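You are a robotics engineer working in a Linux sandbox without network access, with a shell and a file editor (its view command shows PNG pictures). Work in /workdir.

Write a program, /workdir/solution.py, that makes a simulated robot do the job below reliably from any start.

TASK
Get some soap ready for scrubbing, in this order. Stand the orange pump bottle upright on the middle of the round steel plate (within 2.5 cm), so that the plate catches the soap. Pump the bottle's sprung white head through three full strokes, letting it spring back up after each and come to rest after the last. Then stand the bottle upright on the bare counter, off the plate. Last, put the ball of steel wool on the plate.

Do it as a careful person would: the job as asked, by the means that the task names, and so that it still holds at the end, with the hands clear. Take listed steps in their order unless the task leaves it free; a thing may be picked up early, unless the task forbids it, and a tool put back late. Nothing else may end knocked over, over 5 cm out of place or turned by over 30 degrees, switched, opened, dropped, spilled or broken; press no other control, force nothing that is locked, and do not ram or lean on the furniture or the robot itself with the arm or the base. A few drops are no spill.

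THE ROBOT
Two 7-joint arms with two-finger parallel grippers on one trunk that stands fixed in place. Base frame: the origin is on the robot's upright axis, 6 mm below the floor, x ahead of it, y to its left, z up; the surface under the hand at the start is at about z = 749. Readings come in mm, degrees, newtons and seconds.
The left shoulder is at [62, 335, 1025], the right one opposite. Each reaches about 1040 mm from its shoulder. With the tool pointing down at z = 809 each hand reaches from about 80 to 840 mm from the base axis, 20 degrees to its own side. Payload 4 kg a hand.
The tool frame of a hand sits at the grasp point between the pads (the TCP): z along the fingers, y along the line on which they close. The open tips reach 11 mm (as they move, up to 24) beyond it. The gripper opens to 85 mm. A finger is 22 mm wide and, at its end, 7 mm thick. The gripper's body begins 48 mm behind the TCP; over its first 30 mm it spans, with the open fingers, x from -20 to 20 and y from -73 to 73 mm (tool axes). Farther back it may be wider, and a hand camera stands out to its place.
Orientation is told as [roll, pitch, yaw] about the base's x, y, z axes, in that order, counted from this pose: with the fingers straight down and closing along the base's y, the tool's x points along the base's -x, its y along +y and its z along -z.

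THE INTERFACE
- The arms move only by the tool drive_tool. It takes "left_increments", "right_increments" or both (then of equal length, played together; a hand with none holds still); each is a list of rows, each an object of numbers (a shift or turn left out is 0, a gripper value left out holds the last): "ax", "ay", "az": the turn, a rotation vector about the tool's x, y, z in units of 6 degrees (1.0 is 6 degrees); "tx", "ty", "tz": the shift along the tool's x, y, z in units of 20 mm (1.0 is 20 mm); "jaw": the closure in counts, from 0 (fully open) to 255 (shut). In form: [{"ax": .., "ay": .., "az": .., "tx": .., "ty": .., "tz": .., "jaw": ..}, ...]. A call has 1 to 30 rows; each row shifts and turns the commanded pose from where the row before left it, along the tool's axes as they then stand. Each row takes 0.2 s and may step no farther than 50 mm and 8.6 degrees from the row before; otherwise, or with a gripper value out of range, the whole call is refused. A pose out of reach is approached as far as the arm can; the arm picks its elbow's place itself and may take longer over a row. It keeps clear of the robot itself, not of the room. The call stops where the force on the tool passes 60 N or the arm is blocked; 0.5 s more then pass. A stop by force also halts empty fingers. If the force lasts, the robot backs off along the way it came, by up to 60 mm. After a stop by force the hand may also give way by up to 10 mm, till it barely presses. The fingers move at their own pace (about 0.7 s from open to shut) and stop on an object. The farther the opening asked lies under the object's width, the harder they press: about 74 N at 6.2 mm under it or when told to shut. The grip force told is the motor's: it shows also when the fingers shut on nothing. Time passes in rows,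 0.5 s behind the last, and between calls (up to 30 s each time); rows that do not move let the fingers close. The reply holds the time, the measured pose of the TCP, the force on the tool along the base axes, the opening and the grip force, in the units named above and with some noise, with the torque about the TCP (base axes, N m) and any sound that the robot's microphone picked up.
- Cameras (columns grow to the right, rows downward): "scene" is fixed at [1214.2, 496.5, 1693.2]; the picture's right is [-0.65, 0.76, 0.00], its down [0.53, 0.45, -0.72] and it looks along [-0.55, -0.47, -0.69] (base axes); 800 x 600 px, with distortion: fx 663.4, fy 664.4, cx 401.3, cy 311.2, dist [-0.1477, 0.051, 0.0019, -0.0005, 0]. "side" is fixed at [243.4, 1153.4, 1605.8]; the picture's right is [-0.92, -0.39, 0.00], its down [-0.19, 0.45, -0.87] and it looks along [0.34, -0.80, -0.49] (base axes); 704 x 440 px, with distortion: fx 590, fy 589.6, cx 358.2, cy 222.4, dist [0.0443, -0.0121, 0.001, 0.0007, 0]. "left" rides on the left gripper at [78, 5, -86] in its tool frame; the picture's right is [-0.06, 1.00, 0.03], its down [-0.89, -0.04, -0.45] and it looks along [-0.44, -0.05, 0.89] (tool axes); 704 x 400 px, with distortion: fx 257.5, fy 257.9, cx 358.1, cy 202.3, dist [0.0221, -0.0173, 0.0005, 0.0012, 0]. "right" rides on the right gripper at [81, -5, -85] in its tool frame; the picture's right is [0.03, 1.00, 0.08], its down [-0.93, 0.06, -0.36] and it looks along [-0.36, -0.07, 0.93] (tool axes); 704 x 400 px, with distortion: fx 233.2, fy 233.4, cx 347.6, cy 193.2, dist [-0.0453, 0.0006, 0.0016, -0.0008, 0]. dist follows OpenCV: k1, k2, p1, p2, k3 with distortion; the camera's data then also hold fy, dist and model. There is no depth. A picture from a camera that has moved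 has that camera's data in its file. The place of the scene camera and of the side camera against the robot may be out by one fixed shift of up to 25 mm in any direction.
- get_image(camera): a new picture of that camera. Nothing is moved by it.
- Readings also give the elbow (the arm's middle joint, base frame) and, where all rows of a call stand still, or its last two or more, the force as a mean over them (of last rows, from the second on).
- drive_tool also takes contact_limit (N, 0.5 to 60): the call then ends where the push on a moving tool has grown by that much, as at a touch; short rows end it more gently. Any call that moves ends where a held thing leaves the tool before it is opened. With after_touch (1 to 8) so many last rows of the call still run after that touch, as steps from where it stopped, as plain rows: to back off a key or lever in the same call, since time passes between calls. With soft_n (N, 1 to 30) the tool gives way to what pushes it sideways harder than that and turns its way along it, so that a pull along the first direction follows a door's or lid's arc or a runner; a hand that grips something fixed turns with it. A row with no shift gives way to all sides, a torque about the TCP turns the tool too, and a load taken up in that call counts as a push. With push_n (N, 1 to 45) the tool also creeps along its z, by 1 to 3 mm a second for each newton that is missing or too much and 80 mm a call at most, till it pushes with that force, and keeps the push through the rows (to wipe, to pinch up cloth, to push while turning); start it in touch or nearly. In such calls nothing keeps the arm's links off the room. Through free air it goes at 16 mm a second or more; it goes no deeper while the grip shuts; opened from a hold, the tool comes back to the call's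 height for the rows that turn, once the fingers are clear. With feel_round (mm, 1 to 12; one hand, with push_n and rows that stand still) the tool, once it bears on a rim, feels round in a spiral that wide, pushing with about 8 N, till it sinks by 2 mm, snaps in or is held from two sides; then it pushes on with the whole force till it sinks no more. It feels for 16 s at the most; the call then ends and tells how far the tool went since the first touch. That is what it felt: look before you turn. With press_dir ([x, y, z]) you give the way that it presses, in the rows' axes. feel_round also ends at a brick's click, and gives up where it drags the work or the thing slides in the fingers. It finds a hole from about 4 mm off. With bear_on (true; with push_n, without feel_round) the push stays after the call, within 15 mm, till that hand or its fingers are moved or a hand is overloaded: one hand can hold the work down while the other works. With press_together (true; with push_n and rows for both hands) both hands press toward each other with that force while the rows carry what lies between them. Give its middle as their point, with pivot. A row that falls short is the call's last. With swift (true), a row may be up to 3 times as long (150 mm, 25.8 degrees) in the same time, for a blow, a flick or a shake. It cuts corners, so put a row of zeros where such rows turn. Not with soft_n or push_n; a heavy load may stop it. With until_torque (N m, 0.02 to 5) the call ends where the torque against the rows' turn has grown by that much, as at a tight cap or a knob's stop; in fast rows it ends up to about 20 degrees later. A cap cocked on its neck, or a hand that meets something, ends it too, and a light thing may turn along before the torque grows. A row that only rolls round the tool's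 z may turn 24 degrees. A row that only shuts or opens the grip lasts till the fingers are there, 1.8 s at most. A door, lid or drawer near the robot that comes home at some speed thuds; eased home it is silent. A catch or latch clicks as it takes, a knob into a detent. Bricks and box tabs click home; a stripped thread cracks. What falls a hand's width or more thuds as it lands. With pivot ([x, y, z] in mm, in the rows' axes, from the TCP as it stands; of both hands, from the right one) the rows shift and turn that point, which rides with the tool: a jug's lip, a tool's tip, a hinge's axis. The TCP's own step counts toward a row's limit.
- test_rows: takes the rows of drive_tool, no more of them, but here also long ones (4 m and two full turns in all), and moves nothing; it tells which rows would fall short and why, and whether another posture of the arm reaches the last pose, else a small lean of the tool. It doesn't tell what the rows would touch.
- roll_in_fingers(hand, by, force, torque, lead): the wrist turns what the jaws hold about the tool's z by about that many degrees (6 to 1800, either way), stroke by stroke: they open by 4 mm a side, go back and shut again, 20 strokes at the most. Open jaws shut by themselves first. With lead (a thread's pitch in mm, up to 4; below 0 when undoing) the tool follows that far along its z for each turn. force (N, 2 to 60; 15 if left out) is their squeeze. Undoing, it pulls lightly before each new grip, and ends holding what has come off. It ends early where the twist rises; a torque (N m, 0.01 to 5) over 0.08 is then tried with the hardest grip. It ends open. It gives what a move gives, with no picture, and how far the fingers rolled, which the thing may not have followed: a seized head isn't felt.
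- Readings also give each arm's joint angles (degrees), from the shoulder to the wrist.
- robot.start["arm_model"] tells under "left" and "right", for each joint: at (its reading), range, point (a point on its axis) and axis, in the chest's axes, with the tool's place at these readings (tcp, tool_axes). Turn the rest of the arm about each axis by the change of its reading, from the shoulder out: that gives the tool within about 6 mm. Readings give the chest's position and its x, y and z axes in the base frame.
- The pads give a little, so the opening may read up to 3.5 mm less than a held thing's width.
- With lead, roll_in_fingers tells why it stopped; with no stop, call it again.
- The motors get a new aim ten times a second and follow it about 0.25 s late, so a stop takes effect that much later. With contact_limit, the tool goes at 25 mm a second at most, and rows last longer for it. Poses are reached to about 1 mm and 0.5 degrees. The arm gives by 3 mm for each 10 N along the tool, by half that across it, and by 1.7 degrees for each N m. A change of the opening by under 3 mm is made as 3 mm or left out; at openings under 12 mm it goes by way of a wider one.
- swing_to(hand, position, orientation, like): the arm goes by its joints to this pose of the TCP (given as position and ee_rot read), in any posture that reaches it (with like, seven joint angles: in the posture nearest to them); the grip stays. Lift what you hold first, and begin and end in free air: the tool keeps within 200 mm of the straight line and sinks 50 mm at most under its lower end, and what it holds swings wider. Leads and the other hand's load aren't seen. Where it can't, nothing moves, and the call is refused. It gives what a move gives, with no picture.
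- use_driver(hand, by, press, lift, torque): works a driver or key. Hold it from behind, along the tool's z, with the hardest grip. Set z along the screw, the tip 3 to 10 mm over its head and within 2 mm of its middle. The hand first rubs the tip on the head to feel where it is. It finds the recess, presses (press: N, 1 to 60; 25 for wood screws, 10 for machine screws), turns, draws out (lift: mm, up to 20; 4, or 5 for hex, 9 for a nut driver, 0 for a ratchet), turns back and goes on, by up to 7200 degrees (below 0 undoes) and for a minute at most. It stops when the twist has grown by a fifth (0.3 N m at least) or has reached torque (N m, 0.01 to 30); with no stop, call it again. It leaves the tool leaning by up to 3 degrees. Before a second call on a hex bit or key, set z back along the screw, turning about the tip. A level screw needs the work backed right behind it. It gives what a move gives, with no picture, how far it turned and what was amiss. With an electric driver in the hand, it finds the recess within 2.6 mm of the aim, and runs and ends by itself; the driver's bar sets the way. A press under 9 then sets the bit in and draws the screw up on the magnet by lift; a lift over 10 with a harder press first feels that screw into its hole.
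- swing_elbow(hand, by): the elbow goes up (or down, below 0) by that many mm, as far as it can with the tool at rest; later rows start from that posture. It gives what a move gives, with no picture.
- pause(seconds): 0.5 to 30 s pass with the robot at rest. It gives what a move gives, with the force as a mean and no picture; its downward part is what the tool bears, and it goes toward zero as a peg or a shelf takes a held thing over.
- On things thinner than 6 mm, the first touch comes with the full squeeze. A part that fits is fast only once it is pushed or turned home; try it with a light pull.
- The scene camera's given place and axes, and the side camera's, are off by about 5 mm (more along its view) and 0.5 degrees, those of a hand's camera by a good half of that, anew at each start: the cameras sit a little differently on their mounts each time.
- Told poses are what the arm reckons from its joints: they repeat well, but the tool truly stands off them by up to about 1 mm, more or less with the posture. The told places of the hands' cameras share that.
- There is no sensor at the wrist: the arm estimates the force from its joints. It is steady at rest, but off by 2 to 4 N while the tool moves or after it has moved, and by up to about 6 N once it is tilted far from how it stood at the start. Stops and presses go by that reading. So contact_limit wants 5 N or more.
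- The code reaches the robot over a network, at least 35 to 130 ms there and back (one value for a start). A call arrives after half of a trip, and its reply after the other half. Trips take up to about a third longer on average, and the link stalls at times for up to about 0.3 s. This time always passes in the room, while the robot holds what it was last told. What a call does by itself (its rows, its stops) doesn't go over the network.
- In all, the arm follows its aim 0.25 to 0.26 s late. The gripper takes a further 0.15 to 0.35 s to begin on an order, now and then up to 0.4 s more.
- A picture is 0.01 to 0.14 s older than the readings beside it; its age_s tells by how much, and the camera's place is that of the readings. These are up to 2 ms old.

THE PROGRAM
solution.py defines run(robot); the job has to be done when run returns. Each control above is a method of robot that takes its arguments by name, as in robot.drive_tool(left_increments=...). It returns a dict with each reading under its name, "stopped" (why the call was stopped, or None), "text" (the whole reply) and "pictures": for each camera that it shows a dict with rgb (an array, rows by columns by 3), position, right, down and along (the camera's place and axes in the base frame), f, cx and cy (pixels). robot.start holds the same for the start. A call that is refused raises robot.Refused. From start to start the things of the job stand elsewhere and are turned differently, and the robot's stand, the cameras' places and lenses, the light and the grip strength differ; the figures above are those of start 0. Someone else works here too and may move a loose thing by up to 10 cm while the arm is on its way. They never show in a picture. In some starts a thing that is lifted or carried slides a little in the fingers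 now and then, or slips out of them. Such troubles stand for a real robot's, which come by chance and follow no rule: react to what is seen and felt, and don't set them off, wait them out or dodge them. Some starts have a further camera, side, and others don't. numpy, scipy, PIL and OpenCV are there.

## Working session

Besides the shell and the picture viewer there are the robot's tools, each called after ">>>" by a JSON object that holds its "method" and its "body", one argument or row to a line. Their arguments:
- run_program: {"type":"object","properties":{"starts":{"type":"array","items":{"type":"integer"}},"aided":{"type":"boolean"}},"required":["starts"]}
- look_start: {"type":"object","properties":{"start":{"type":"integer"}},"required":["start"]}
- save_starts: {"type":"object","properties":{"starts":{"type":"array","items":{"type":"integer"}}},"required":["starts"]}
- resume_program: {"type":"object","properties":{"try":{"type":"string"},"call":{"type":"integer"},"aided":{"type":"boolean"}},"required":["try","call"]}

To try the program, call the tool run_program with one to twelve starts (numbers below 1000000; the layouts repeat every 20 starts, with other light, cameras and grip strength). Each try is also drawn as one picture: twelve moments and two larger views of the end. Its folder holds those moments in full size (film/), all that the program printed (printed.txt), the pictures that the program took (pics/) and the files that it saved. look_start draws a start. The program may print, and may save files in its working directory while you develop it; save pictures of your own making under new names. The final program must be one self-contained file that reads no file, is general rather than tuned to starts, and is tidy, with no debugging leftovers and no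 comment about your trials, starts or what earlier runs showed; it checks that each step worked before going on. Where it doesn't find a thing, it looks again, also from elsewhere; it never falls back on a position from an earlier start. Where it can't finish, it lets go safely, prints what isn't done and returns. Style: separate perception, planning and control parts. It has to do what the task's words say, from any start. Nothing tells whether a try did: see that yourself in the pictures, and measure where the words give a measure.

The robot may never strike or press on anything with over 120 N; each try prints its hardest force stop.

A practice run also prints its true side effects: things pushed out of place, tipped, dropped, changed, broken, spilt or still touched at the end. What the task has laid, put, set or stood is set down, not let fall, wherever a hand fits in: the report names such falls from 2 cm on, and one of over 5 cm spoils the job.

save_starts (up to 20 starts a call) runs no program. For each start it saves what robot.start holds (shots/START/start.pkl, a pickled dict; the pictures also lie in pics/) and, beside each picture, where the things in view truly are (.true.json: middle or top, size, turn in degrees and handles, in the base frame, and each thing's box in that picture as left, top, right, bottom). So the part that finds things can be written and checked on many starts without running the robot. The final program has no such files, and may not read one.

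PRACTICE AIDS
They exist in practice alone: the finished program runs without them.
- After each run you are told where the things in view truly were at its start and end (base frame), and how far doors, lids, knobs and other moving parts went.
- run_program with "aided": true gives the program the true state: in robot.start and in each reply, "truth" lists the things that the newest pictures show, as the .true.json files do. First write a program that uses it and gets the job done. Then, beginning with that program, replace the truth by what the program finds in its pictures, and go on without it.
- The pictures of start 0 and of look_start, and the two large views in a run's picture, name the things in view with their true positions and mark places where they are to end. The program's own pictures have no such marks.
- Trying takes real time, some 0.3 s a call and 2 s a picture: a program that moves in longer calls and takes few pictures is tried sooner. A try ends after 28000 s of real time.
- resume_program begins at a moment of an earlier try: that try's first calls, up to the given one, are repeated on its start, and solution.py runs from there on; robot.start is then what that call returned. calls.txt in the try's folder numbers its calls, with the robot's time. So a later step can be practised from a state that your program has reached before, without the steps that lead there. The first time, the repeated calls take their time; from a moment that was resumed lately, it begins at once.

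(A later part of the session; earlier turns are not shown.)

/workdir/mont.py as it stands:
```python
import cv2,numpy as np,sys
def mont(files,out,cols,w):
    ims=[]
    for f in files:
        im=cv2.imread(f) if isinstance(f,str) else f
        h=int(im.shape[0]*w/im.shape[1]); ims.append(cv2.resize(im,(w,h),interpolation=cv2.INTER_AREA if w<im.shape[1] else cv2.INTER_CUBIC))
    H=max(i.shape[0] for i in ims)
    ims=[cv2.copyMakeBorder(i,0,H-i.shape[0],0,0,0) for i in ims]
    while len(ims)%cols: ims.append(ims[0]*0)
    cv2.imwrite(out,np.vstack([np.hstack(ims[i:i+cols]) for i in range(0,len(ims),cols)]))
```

View /workdir/m1.png

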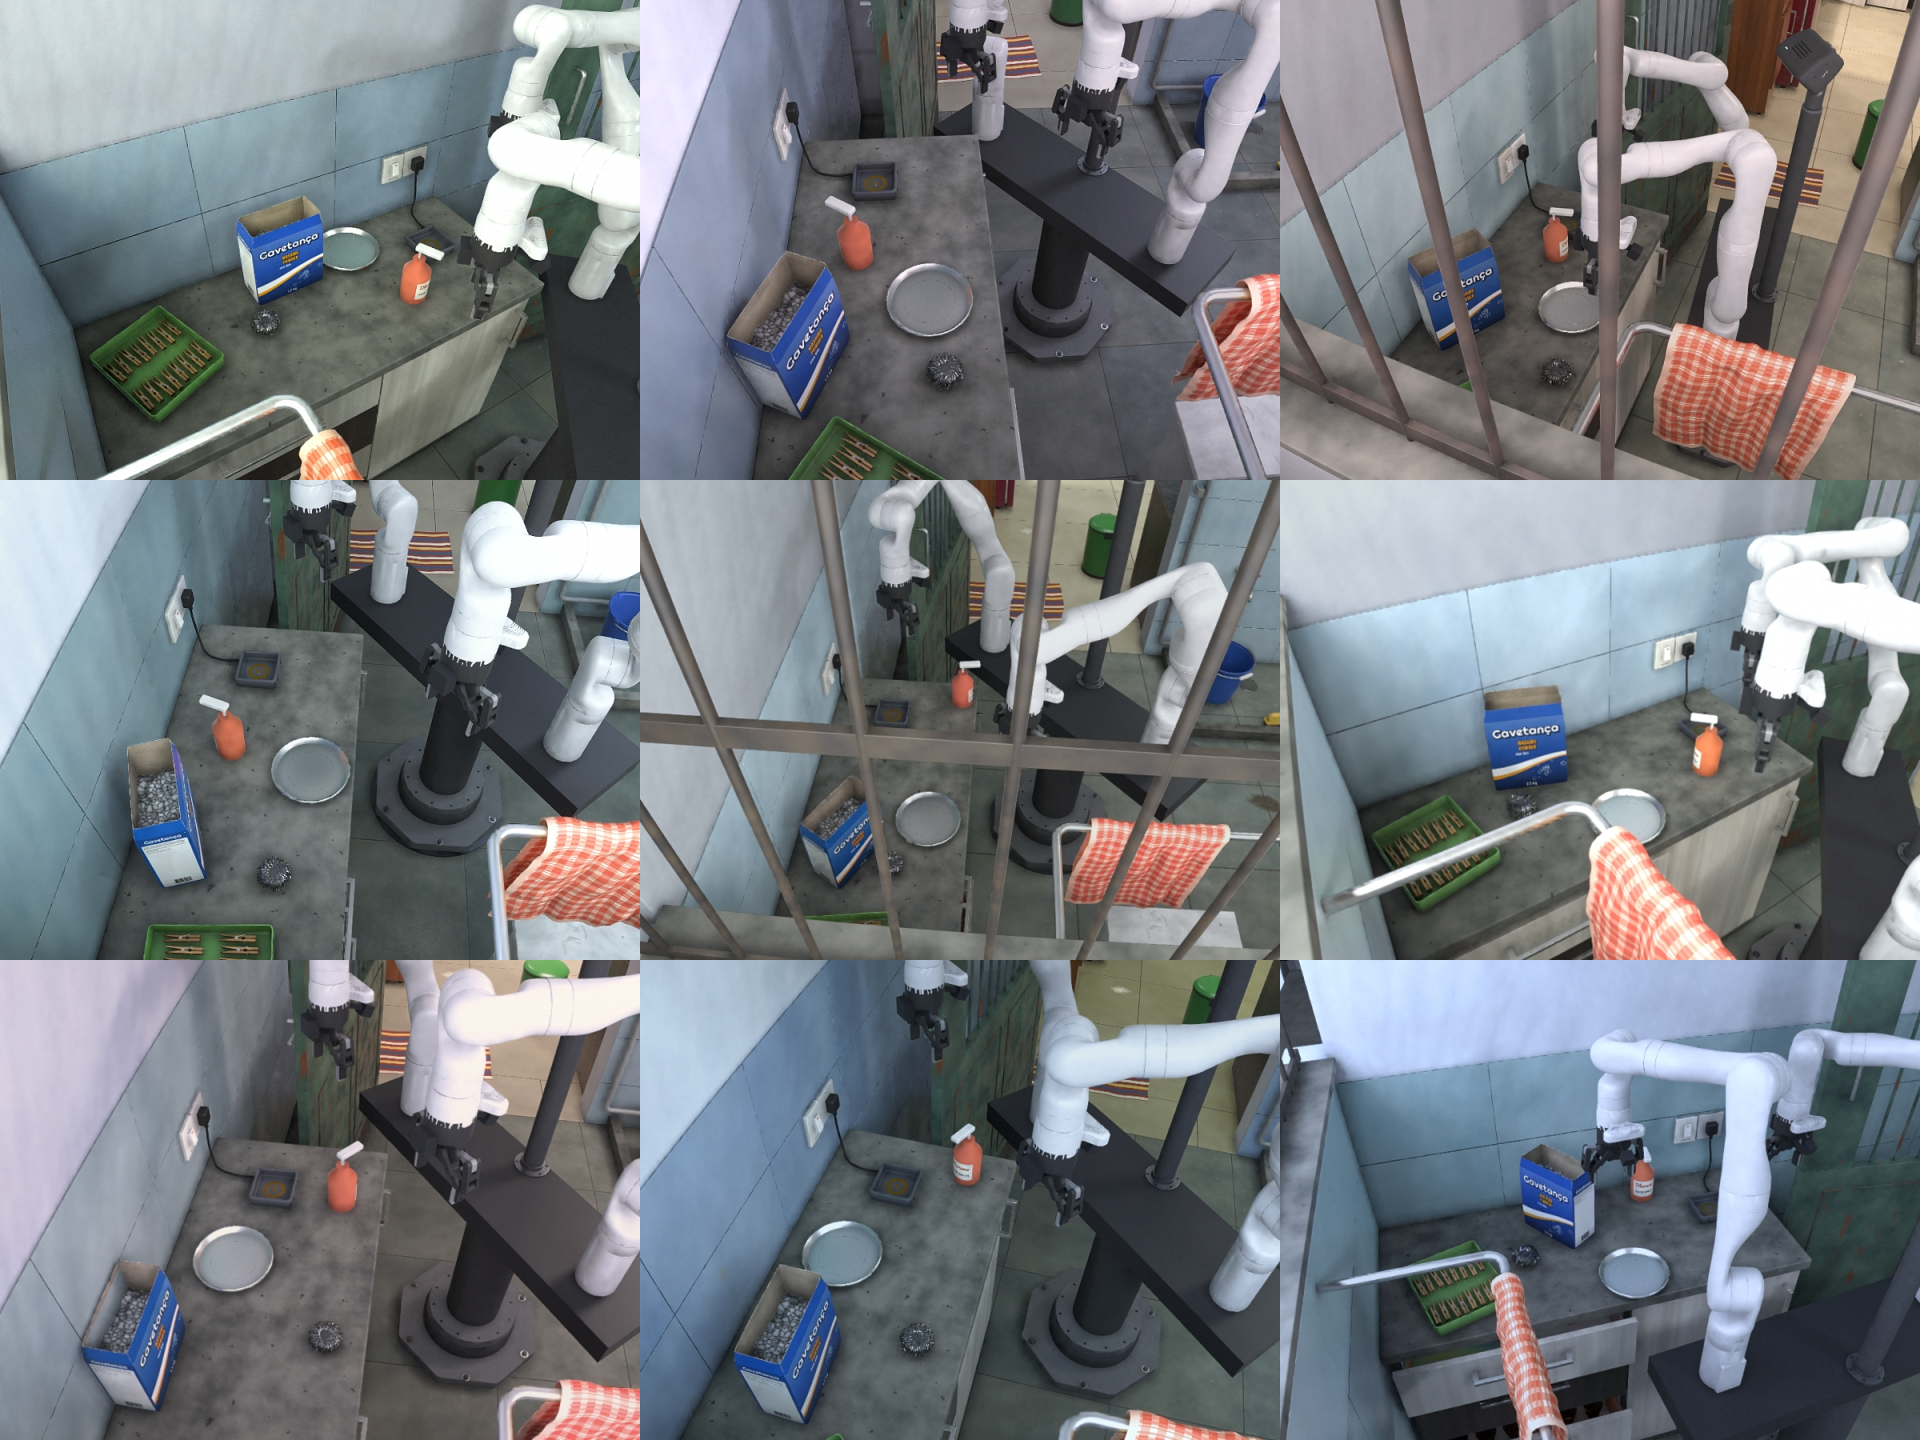

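View /workdir/m2.png

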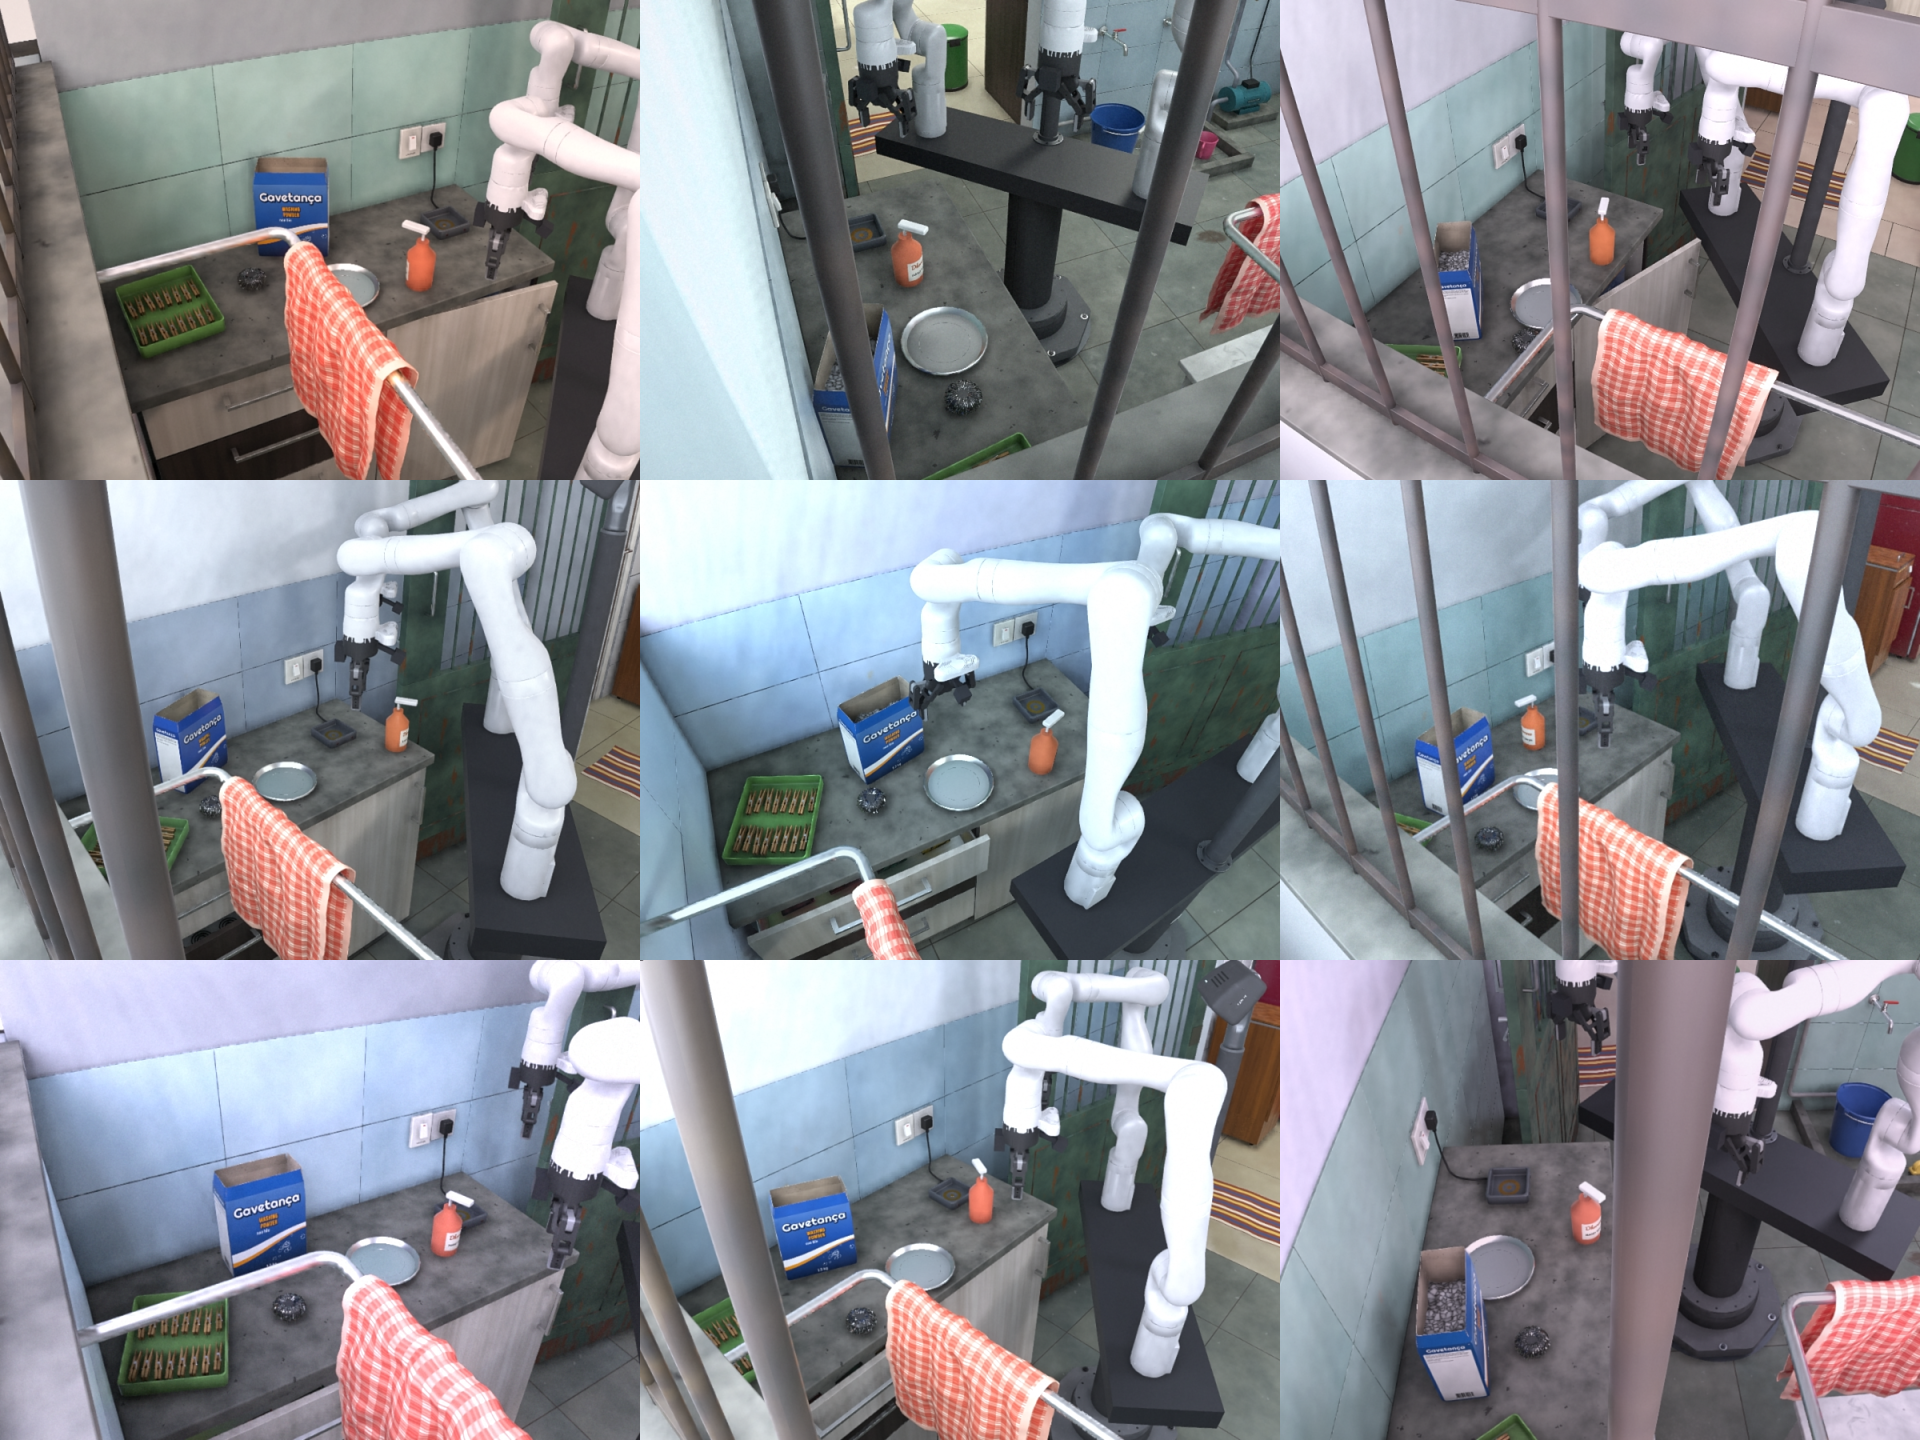

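```bash
cd /workdir; python3 -c "
from mont import *
import json
ims=[]
for s in range(20):
  for c in ('scene','side'):
    t=[t for t in json.load(open(f'shots/{s}/pics/000_{c}.true.json'))['things'] if t['name']=='hand wash bottle'][0]
    l,tp,r,b=t['box']; im=cv2.copyMakeBorder(cv2.imread(f'shots/{s}/pics/000_{c}.png'),100,100,100,100,0)
    cx,cy=(l+r)//2+100,(tp+b)//2+90
    ims.append(im[cy-60:cy+60,cx-45:cx+45])
mont(ims,'m3.png',10,190)
"
```

```text
(no output)
```

View /workdir/m3.png

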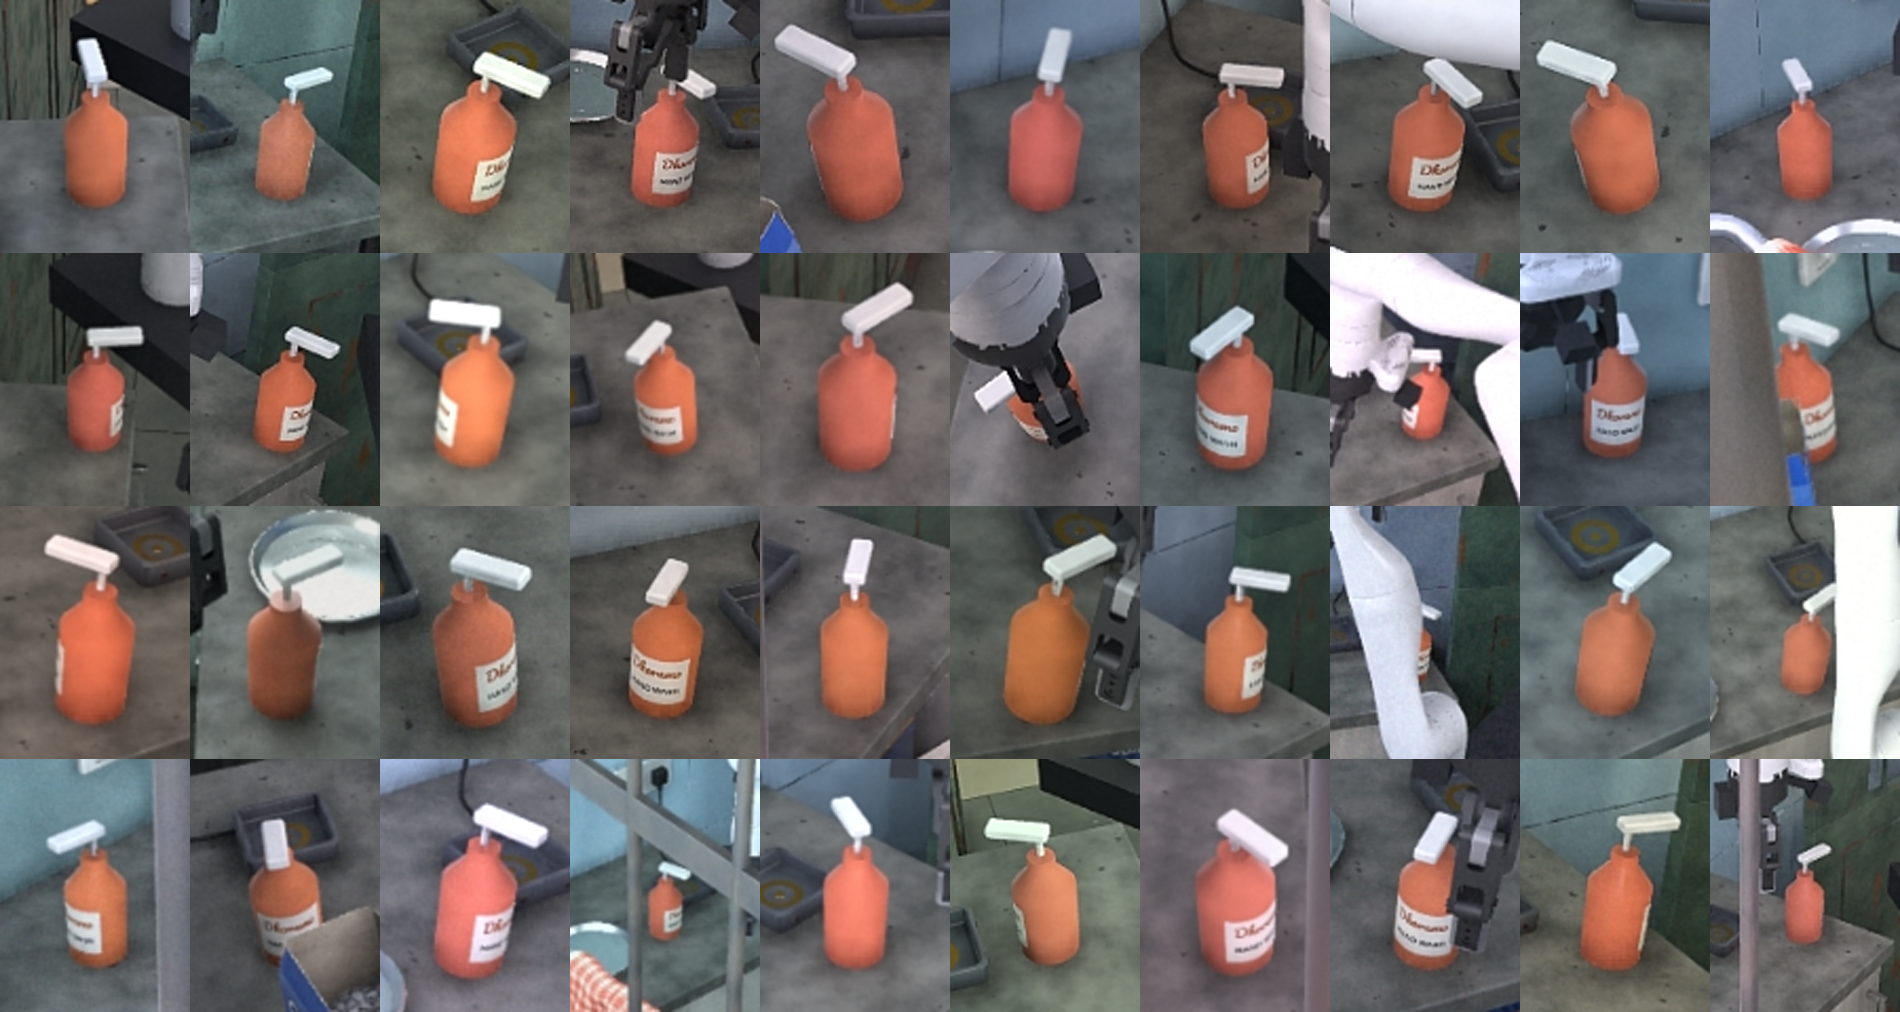

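```bash
cd /workdir; python3 -c "
from mont import *
mont([f'shots/{s}/pics/000_{c}.png' for s in (1,2,3,5,6,9,10,13,15) for c in ('left','right')],'m1.png',4,500)
"; python3 - <<'E'
import pickle,numpy as np
from scipy.spatial.transform import Rotation as Rot
for s in range(20):
    st=pickle.load(open(f'/workdir/shots/{s}/start.pkl','rb'))
    o=[]
    for h in('left','right'):
        p=st['pictures'][h]; R=Rot.from_euler('xyz',st[h+'_ee_rot'],degrees=True).as_matrix()@np.diag([-1,1,-1])
        o.append((np.round(R.T@(np.array(p['position'])-st[h+'_position'])).tolist(),np.round(R.T@p['along'],2).tolist(),p['f'],p['rgb'].shape[:2]))
    print(s,o,st['pictures']['scene']['rgb'].shape[:2],st['pictures']['scene']['f'],np.round(st['pictures']['side']['position']))
E
```

```text
0 [([77.0, 5.0, -86.0], [-0.44, -0.05, 0.89], 257.5, (400, 704)), ([80.0, -5.0, -85.0], [-0.36, -0.07, 0.93], 233.2, (400, 704))] (600, 800) 663.4 [ 243. 1153. 1606.]
1 [([82.0, -6.0, -85.0], [-0.49, 0.02, 0.87], 248.1, (400, 704)), ([77.0, -1.0, -87.0], [-0.5, 0.05, 0.87], 215.2, (400, 704))] (600, 800) 597.7 [  35. 1024. 1656.]
2 [([80.0, -4.0, -82.0], [-0.44, 0.02, 0.9], 261.3, (400, 704)), ([76.0, -1.0, -82.0], [-0.44, -0.04, 0.9], 203.3, (400, 704))] (600, 800) 728.7 [ 345.  764. 1868.]
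3 [([78.0, -5.0, -81.0], [-0.42, -0.07, 0.9], 215.9, (400, 704)), ([85.0, -1.0, -87.0], [-0.43, -0.04, 0.9], 240.7, (400, 704))] (600, 800) 728.7 [-244.  712. 1837.]
4 [([75.0, -0.0, -83.0], [-0.45, 0.03, 0.89], 217.6, (400, 704)), ([75.0, 4.0, -83.0], [-0.44, 0.06, 0.89], 220.2, (400, 704))] (600, 800) 714.4 [ 342. 1174. 1754.]
5 [([81.0, -5.0, -84.0], [-0.46, -0.07, 0.88], 208.2, (400, 704)), ([77.0, 4.0, -81.0], [-0.39, 0.05, 0.92], 226.9, (400, 704))] (600, 800) 728.7 [ 460.  872. 1508.]
6 [([73.0, 5.0, -82.0], [-0.47, 0.06, 0.88], 227.6, (400, 704)), ([84.0, 4.0, -83.0], [-0.39, -0.02, 0.92], 216.8, (400, 704))] (600, 800) 601.4 [1292.  608. 1789.]
7 [([76.0, -6.0, -82.0], [-0.43, 0.06, 0.9], 231.9, (400, 704)), ([80.0, -2.0, -83.0], [-0.42, -0.06, 0.91], 209.4, (400, 704))] (600, 800) 758.3 [ 405. -444. 1777.]
8 [([83.0, 2.0, -86.0], [-0.38, 0.06, 0.92], 271.9, (400, 704)), ([84.0, 4.0, -86.0], [-0.42, -0.03, 0.91], 202.3, (400, 704))] (600, 800) 765.9 [ 246. 1244. 2237.]
9 [([77.0, 3.0, -80.0], [-0.46, 0.0, 0.89], 213.1, (400, 704)), ([80.0, -3.0, -83.0], [-0.48, -0.01, 0.88], 229.0, (400, 704))] (600, 800) 721.5 [ 106. 1255. 1648.]
10 [([80.0, 6.0, -82.0], [-0.46, 0.02, 0.89], 236.7, (400, 704)), ([77.0, -0.0, -82.0], [-0.5, -0.03, 0.87], 218.6, (400, 704))] (600, 800) 765.9 [  25. -608. 1682.]
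11 [([76.0, 2.0, -82.0], [-0.42, 0.06, 0.91], 221.0, (400, 704)), ([82.0, 4.0, -87.0], [-0.35, -0.04, 0.94], 192.7, (400, 704))] (600, 800) 728.7 [ 285.  838. 1518.]
12 [([74.0, -4.0, -83.0], [-0.36, 0.04, 0.93], 202.2, (400, 704)), ([78.0, -5.0, -82.0], [-0.44, 0.03, 0.9], 241.6, (400, 704))] (600, 800) 750.8 [ 183.  708. 1691.]
13 [([84.0, 2.0, -86.0], [-0.45, -0.02, 0.89], 184.5, (400, 704)), ([76.0, 3.0, -86.0], [-0.51, -0.07, 0.86], 183.6, (400, 704))] (600, 800) 743.4 [-579. 1677. 2084.]
14 [([84.0, -1.0, -87.0], [-0.41, 0.02, 0.91], 229.8, (400, 704)), ([77.0, -5.0, -81.0], [-0.38, -0.05, 0.92], 184.0, (400, 704))] (600, 800) 575.4 [-664. 1069. 2260.]
15 [([80.0, -2.0, -87.0], [-0.4, -0.04, 0.92], 232.2, (400, 704)), ([83.0, 3.0, -86.0], [-0.47, -0.04, 0.88], 192.2, (400, 704))] (600, 800) 743.4 [1413.  464. 1508.]
16 [([77.0, 3.0, -83.0], [-0.4, -0.01, 0.92], 285.3, (400, 704)), ([77.0, -4.0, -81.0], [-0.49, 0.02, 0.87], 203.7, (400, 704))] (600, 800) 683.9 [ 346. 1860. 2306.]
17 [([74.0, -5.0, -81.0], [-0.41, 0.07, 0.91], 205.0, (400, 704)), ([78.0, -2.0, -82.0], [-0.48, 0.06, 0.88], 212.1, (400, 704))] (600, 800) 721.5 [1328.  568. 1792.]
18 [([81.0, 5.0, -82.0], [-0.45, -0.03, 0.89], 196.3, (400, 704)), ([83.0, -4.0, -84.0], [-0.46, -0.06, 0.89], 215.0, (400, 704))] (600, 800) 736.0 [ 384.  718. 1572.]
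19 [([74.0, -5.0, -82.0], [-0.45, 0.01, 0.89], 235.9, (400, 704)), ([82.0, 0.0, -84.0], [-0.45, -0.05, 0.89], 224.8, (400, 704))] (600, 800) 765.9 [ 894. 1420. 1910.]
```

View /workdir/m1.png

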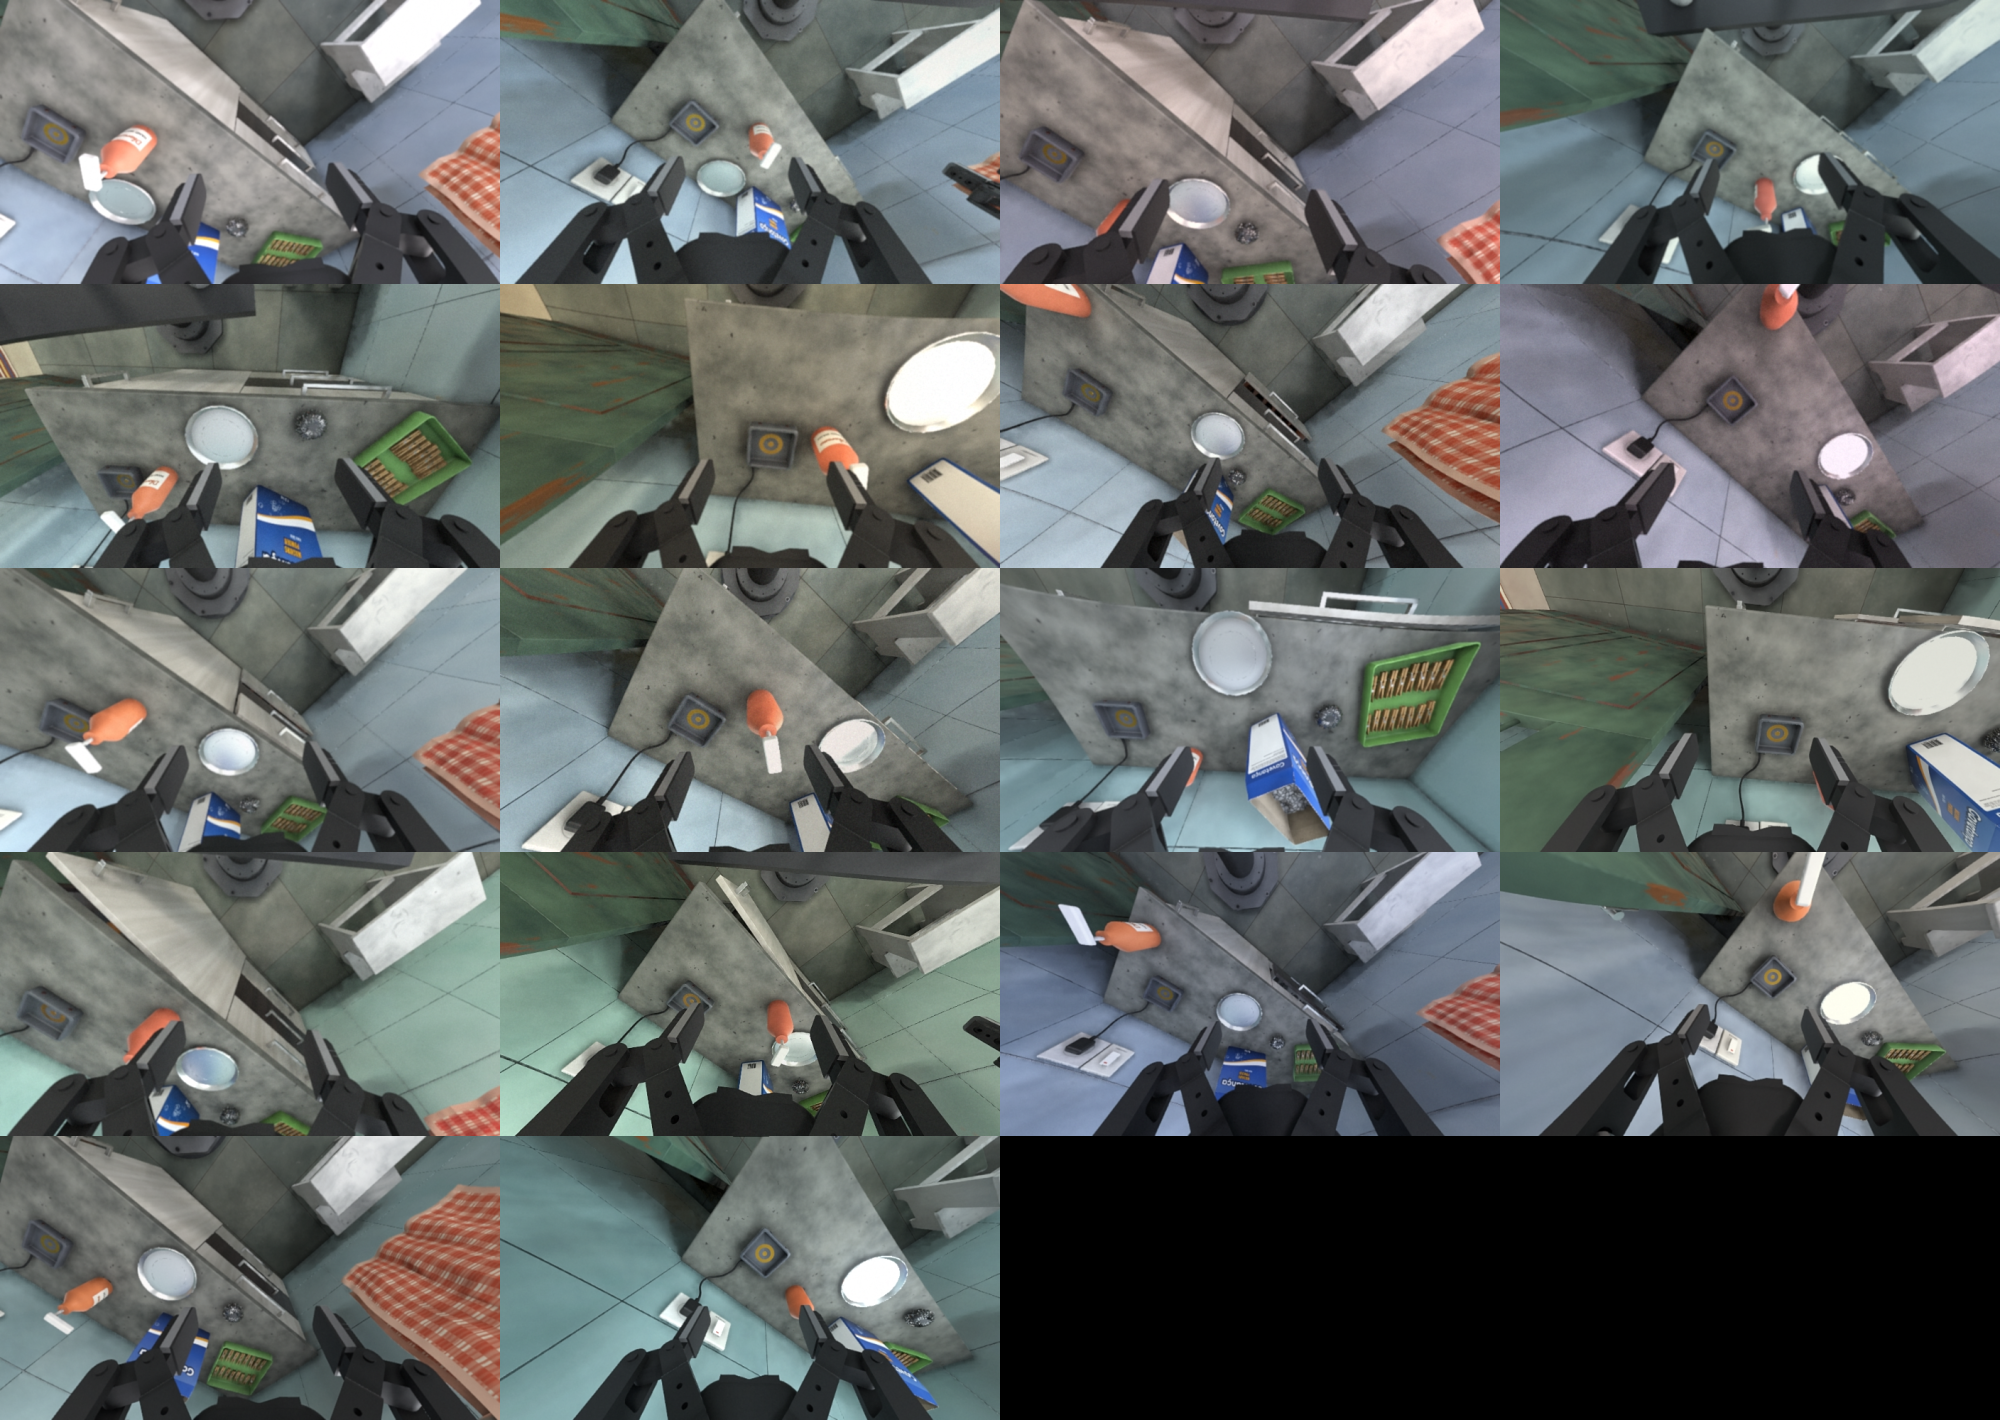

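>>> {"method": "save_starts", "body": {
  "starts": [20,21,22,23,24,25,26,27,28,29,30,31,32,33,34,35,36,37,38,39]
}}

```text
shots/20: start.pkl, pics/000_scene.true.json, pics/000_right.true.json, pics/000_left.true.json, pics/000_side.true.json
shots/21: start.pkl, pics/000_scene.true.json, pics/000_right.true.json, pics/000_left.true.json, pics/000_side.true.json
shots/22: start.pkl, pics/000_scene.true.json, pics/000_right.true.json, pics/000_left.true.json, pics/000_side.true.json
shots/23: start.pkl, pics/000_scene.true.json, pics/000_right.true.json, pics/000_left.true.json, pics/000_side.true.json
shots/24: start.pkl, pics/000_scene.true.json, pics/000_right.true.json, pics/000_left.true.json, pics/000_side.true.json
shots/25: start.pkl, pics/000_scene.true.json, pics/000_right.true.json, pics/000_left.true.json, pics/000_side.true.json
shots/26: start.pkl, pics/000_scene.true.json, pics/000_right.true.json, pics/000_left.true.json, pics/000_side.true.json
shots/27: start.pkl, pics/000_scene.true.json, pics/000_right.true.json, pics/000_left.true.json, pics/000_side.true.json
shots/28: start.pkl, pics/000_scene.true.json, pics/000_right.true.json, pics/000_left.true.json, pics/000_side.true.json
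shots/29: start.pkl, pics/000_scene.true.json, pics/000_right.true.json, pics/000_left.true.json, pics/000_side.true.json
shots/30: start.pkl, pics/000_scene.true.json, pics/000_right.true.json, pics/000_left.true.json, pics/000_side.true.json
shots/31: start.pkl, pics/000_scene.true.json, pics/000_right.true.json, pics/000_left.true.json, pics/000_side.true.json
shots/32: start.pkl, pics/000_scene.true.json, pics/000_right.true.json, pics/000_left.true.json, pics/000_side.true.json
shots/33: start.pkl, pics/000_scene.true.json, pics/000_right.true.json, pics/000_left.true.json, pics/000_side.true.json
shots/34: start.pkl, pics/000_scene.true.json, pics/000_right.true.json, pics/000_left.true.json, pics/000_side.true.json
shots/35: start.pkl, pics/000_scene.true.json, pics/000_right.true.json, pics/000_left.true.json, pics/000_side.true.json
shots/36: start.pkl, pics/000_scene.true.json, pics/000_right.true.json, pics/000_left.true.json, pics/000_side.true.json
shots/37: start.pkl, pics/000_scene.true.json, pics/000_right.true.json, pics/000_left.true.json, pics/000_side.true.json
shots/38: start.pkl, pics/000_scene.true.json, pics/000_right.true.json, pics/000_left.true.json, pics/000_side.true.json
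shots/39: start.pkl, pics/000_scene.true.json, pics/000_right.true.json, pics/000_left.true.json, pics/000_side.true.json
```

>>> {"method": "save_starts", "body": {
  "starts": [5040,5041,5042,5043,5044,5045,5046,5047,5048,5049,5050,5051,5052,5053,5054,5055,5056,5057,5058,5059]
}}

```text
shots/5040: start.pkl, pics/000_scene.true.json, pics/000_right.true.json, pics/000_left.true.json, pics/000_side.true.json
shots/5041: start.pkl, pics/000_scene.true.json, pics/000_right.true.json, pics/000_left.true.json, pics/000_side.true.json
shots/5042: start.pkl, pics/000_scene.true.json, pics/000_right.true.json, pics/000_left.true.json, pics/000_side.true.json
shots/5043: start.pkl, pics/000_scene.true.json, pics/000_right.true.json, pics/000_left.true.json, pics/000_side.true.json
shots/5044: start.pkl, pics/000_scene.true.json, pics/000_right.true.json, pics/000_left.true.json, pics/000_side.true.json
shots/5045: start.pkl, pics/000_scene.true.json, pics/000_right.true.json, pics/000_left.true.json, pics/000_side.true.json
shots/5046: start.pkl, pics/000_scene.true.json, pics/000_right.true.json, pics/000_left.true.json, pics/000_side.true.json
shots/5047: start.pkl, pics/000_scene.true.json, pics/000_right.true.json, pics/000_left.true.json, pics/000_side.true.json
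shots/5048: start.pkl, pics/000_scene.true.json, pics/000_right.true.json, pics/000_left.true.json, pics/000_side.true.json
shots/5049: start.pkl, pics/000_scene.true.json, pics/000_right.true.json, pics/000_left.true.json, pics/000_side.true.json
shots/5050: start.pkl, pics/000_scene.true.json, pics/000_right.true.json, pics/000_left.true.json, pics/000_side.true.json
shots/5051: start.pkl, pics/000_scene.true.json, pics/000_right.true.json, pics/000_left.true.json, pics/000_side.true.json
shots/5052: start.pkl, pics/000_scene.true.json, pics/000_right.true.json, pics/000_left.true.json, pics/000_side.true.json
shots/5053: start.pkl, pics/000_scene.true.json, pics/000_right.true.json, pics/000_left.true.json, pics/000_side.true.json
shots/5054: start.pkl, pics/000_scene.true.json, pics/000_right.true.json, pics/000_left.true.json, pics/000_side.true.json
shots/5055: start.pkl, pics/000_scene.true.json, pics/000_right.true.json, pics/000_left.true.json, pics/000_side.true.json
shots/5056: start.pkl, pics/000_scene.true.json, pics/000_right.true.json, pics/000_left.true.json, pics/000_side.true.json
shots/5057: start.pkl, pics/000_scene.true.json, pics/000_right.true.json, pics/000_left.true.json, pics/000_side.true.json
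shots/5058: start.pkl, pics/000_scene.true.json, pics/000_right.true.json, pics/000_left.true.json, pics/000_side.true.json
shots/5059: start.pkl, pics/000_scene.true.json, pics/000_right.true.json, pics/000_left.true.json, pics/000_side.true.json
```

```bash
cd /workdir; cat > data.py <<'E'
import json,glob,pickle,os,numpy as np
def starts(): return sorted((int(d) for d in os.listdir('/workdir/shots')),key=lambda s:(s%20,s))
def load(s): return pickle.load(open(f'/workdir/shots/{s}/start.pkl','rb'))
def truth(s):
    th={}
    for f in glob.glob(f'/workdir/shots/{s}/pics/*.true.json'):
        for t in json.load(open(f))['things']: th.setdefault(t['name'],t)
    return th
E
python3 - <<'E'
from data import *
import collections
names=collections.Counter()
for s in starts():
    t=truth(s); st=load(s); names.update(t.keys())
    g=lambda n,k='centre':[int(v) for v in t[n][k]] if n in t else None
    if s%20<7: print(s,g('hand wash bottle'),g('hand wash bottle','size')[1:],t['hand wash bottle']['yaw'],g('steel side plate'),g('steel side plate','size')[0],g('steel scourer'),g('utility counter','top'),t['utility counter']['yaw'],len(st['pictures']),round(st['left_position'][2]-t['utility counter']['top'][2]))
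print(names)
print([s for s in starts() if 'side' not in load(s)['pictures']])
E
```

```text
0 [387, -227, 809] [65, 120] -39.0 [681, -195, 756] 166 [800, 202, 765] [756, -43, 749] 133.0 4 329
20 [387, -227, 809] [65, 120] -39.0 [681, -195, 756] 166 [800, 202, 765] [756, -43, 749] 133.0 4 285
5040 [387, -227, 809] [65, 120] -39.0 [681, -195, 756] 166 [800, 202, 765] [756, -43, 749] 133.0 4 381
1 [548, -170, 835] [74, 137] -112.0 [758, -307, 775] 190 [902, 30, 785] [781, -74, 767] 133.0 4 322
21 [548, -170, 835] [74, 137] -112.0 [758, -307, 775] 190 [902, 30, 785] [781, -74, 767] 133.0 4 332
5041 [548, -170, 835] [74, 137] -112.0 [758, -307, 775] 190 [902, 30, 785] [781, -74, 767] 133.0 4 393
2 [702, -131, 927] [73, 136] 15.0 [662, 74, 867] 189 [759, 225, 877] [751, 42, 859] 139.0 4 334
22 [702, -132, 927] [73, 136] 15.0 [662, 73, 867] 189 [759, 225, 877] [751, 42, 859] 139.0 4 280
5042 [702, -131, 927] [73, 136] 15.0 [662, 74, 867] 189 [759, 225, 877] [751, 42, 859] 139.0 4 323
3 [591, 159, 943] [74, 137] -81.0 [467, 358, 883] 190 [432, 585, 893] [600, 428, 875] 174.0 4 281
23 [591, 159, 943] [74, 137] -81.0 [467, 358, 883] 190 [432, 585, 893] [600, 428, 875] 174.0 4 280
5043 [591, 159, 943] [74, 137] -81.0 [467, 358, 883] 190 [432, 585, 893] [600, 428, 875] 174.0 4 344
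4 [702, -89, 824] [66, 122] 32.0 [591, 62, 771] 169 [786, 223, 780] [734, 45, 763] 140.0 4 350
24 [702, -89, 824] [66, 122] 32.0 [591, 62, 771] 169 [786, 223, 780] [734, 45, 763] 140.0 4 301
5044 [702, -89, 824] [66, 122] 32.0 [591, 62, 771] 169 [785, 224, 780] [734, 45, 763] 140.0 4 384
5 [287, -227, 753] [66, 123] -125.0 [648, 57, 699] 170 [809, 107, 708] [720, -28, 692] 136.0 4 321
25 [287, -227, 753] [66, 123] -125.0 [648, 57, 699] 170 [809, 107, 708] [720, -28, 692] 136.0 4 330
5045 [287, -227, 753] [66, 123] -125.0 [648, 57, 699] 170 [809, 107, 708] [720, -28, 692] 136.0 4 380
6 [510, -89, 880] [72, 134] 97.0 [663, 163, 821] 186 [921, 222, 831] [764, 75, 813] 140.0 4 331
26 [510, -89, 880] [72, 134] 97.0 [663, 163, 821] 186 [921, 222, 831] [764, 75, 813] 140.0 4 401
5046 [510, -89, 880] [72, 134] 97.0 [663, 163, 821] 186 [921, 222, 831] [764, 75, 813] 140.0 4 357
Counter({'hand wash bottle': 60, 'steel side plate': 60, 'hand wash pump': 60, 'utility counter': 60, 'steel scourer': 60, 'lantern charging cradle': 55, 'lantern charger wall switch': 50, 'lantern charging cradle plug': 47, 'yard door bolt': 42, 'lantern charging cradle cord': 39, 'checked towel': 19, 'washing powder box': 9, 'clothes peg': 3, 'yard door': 1})
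[]
```

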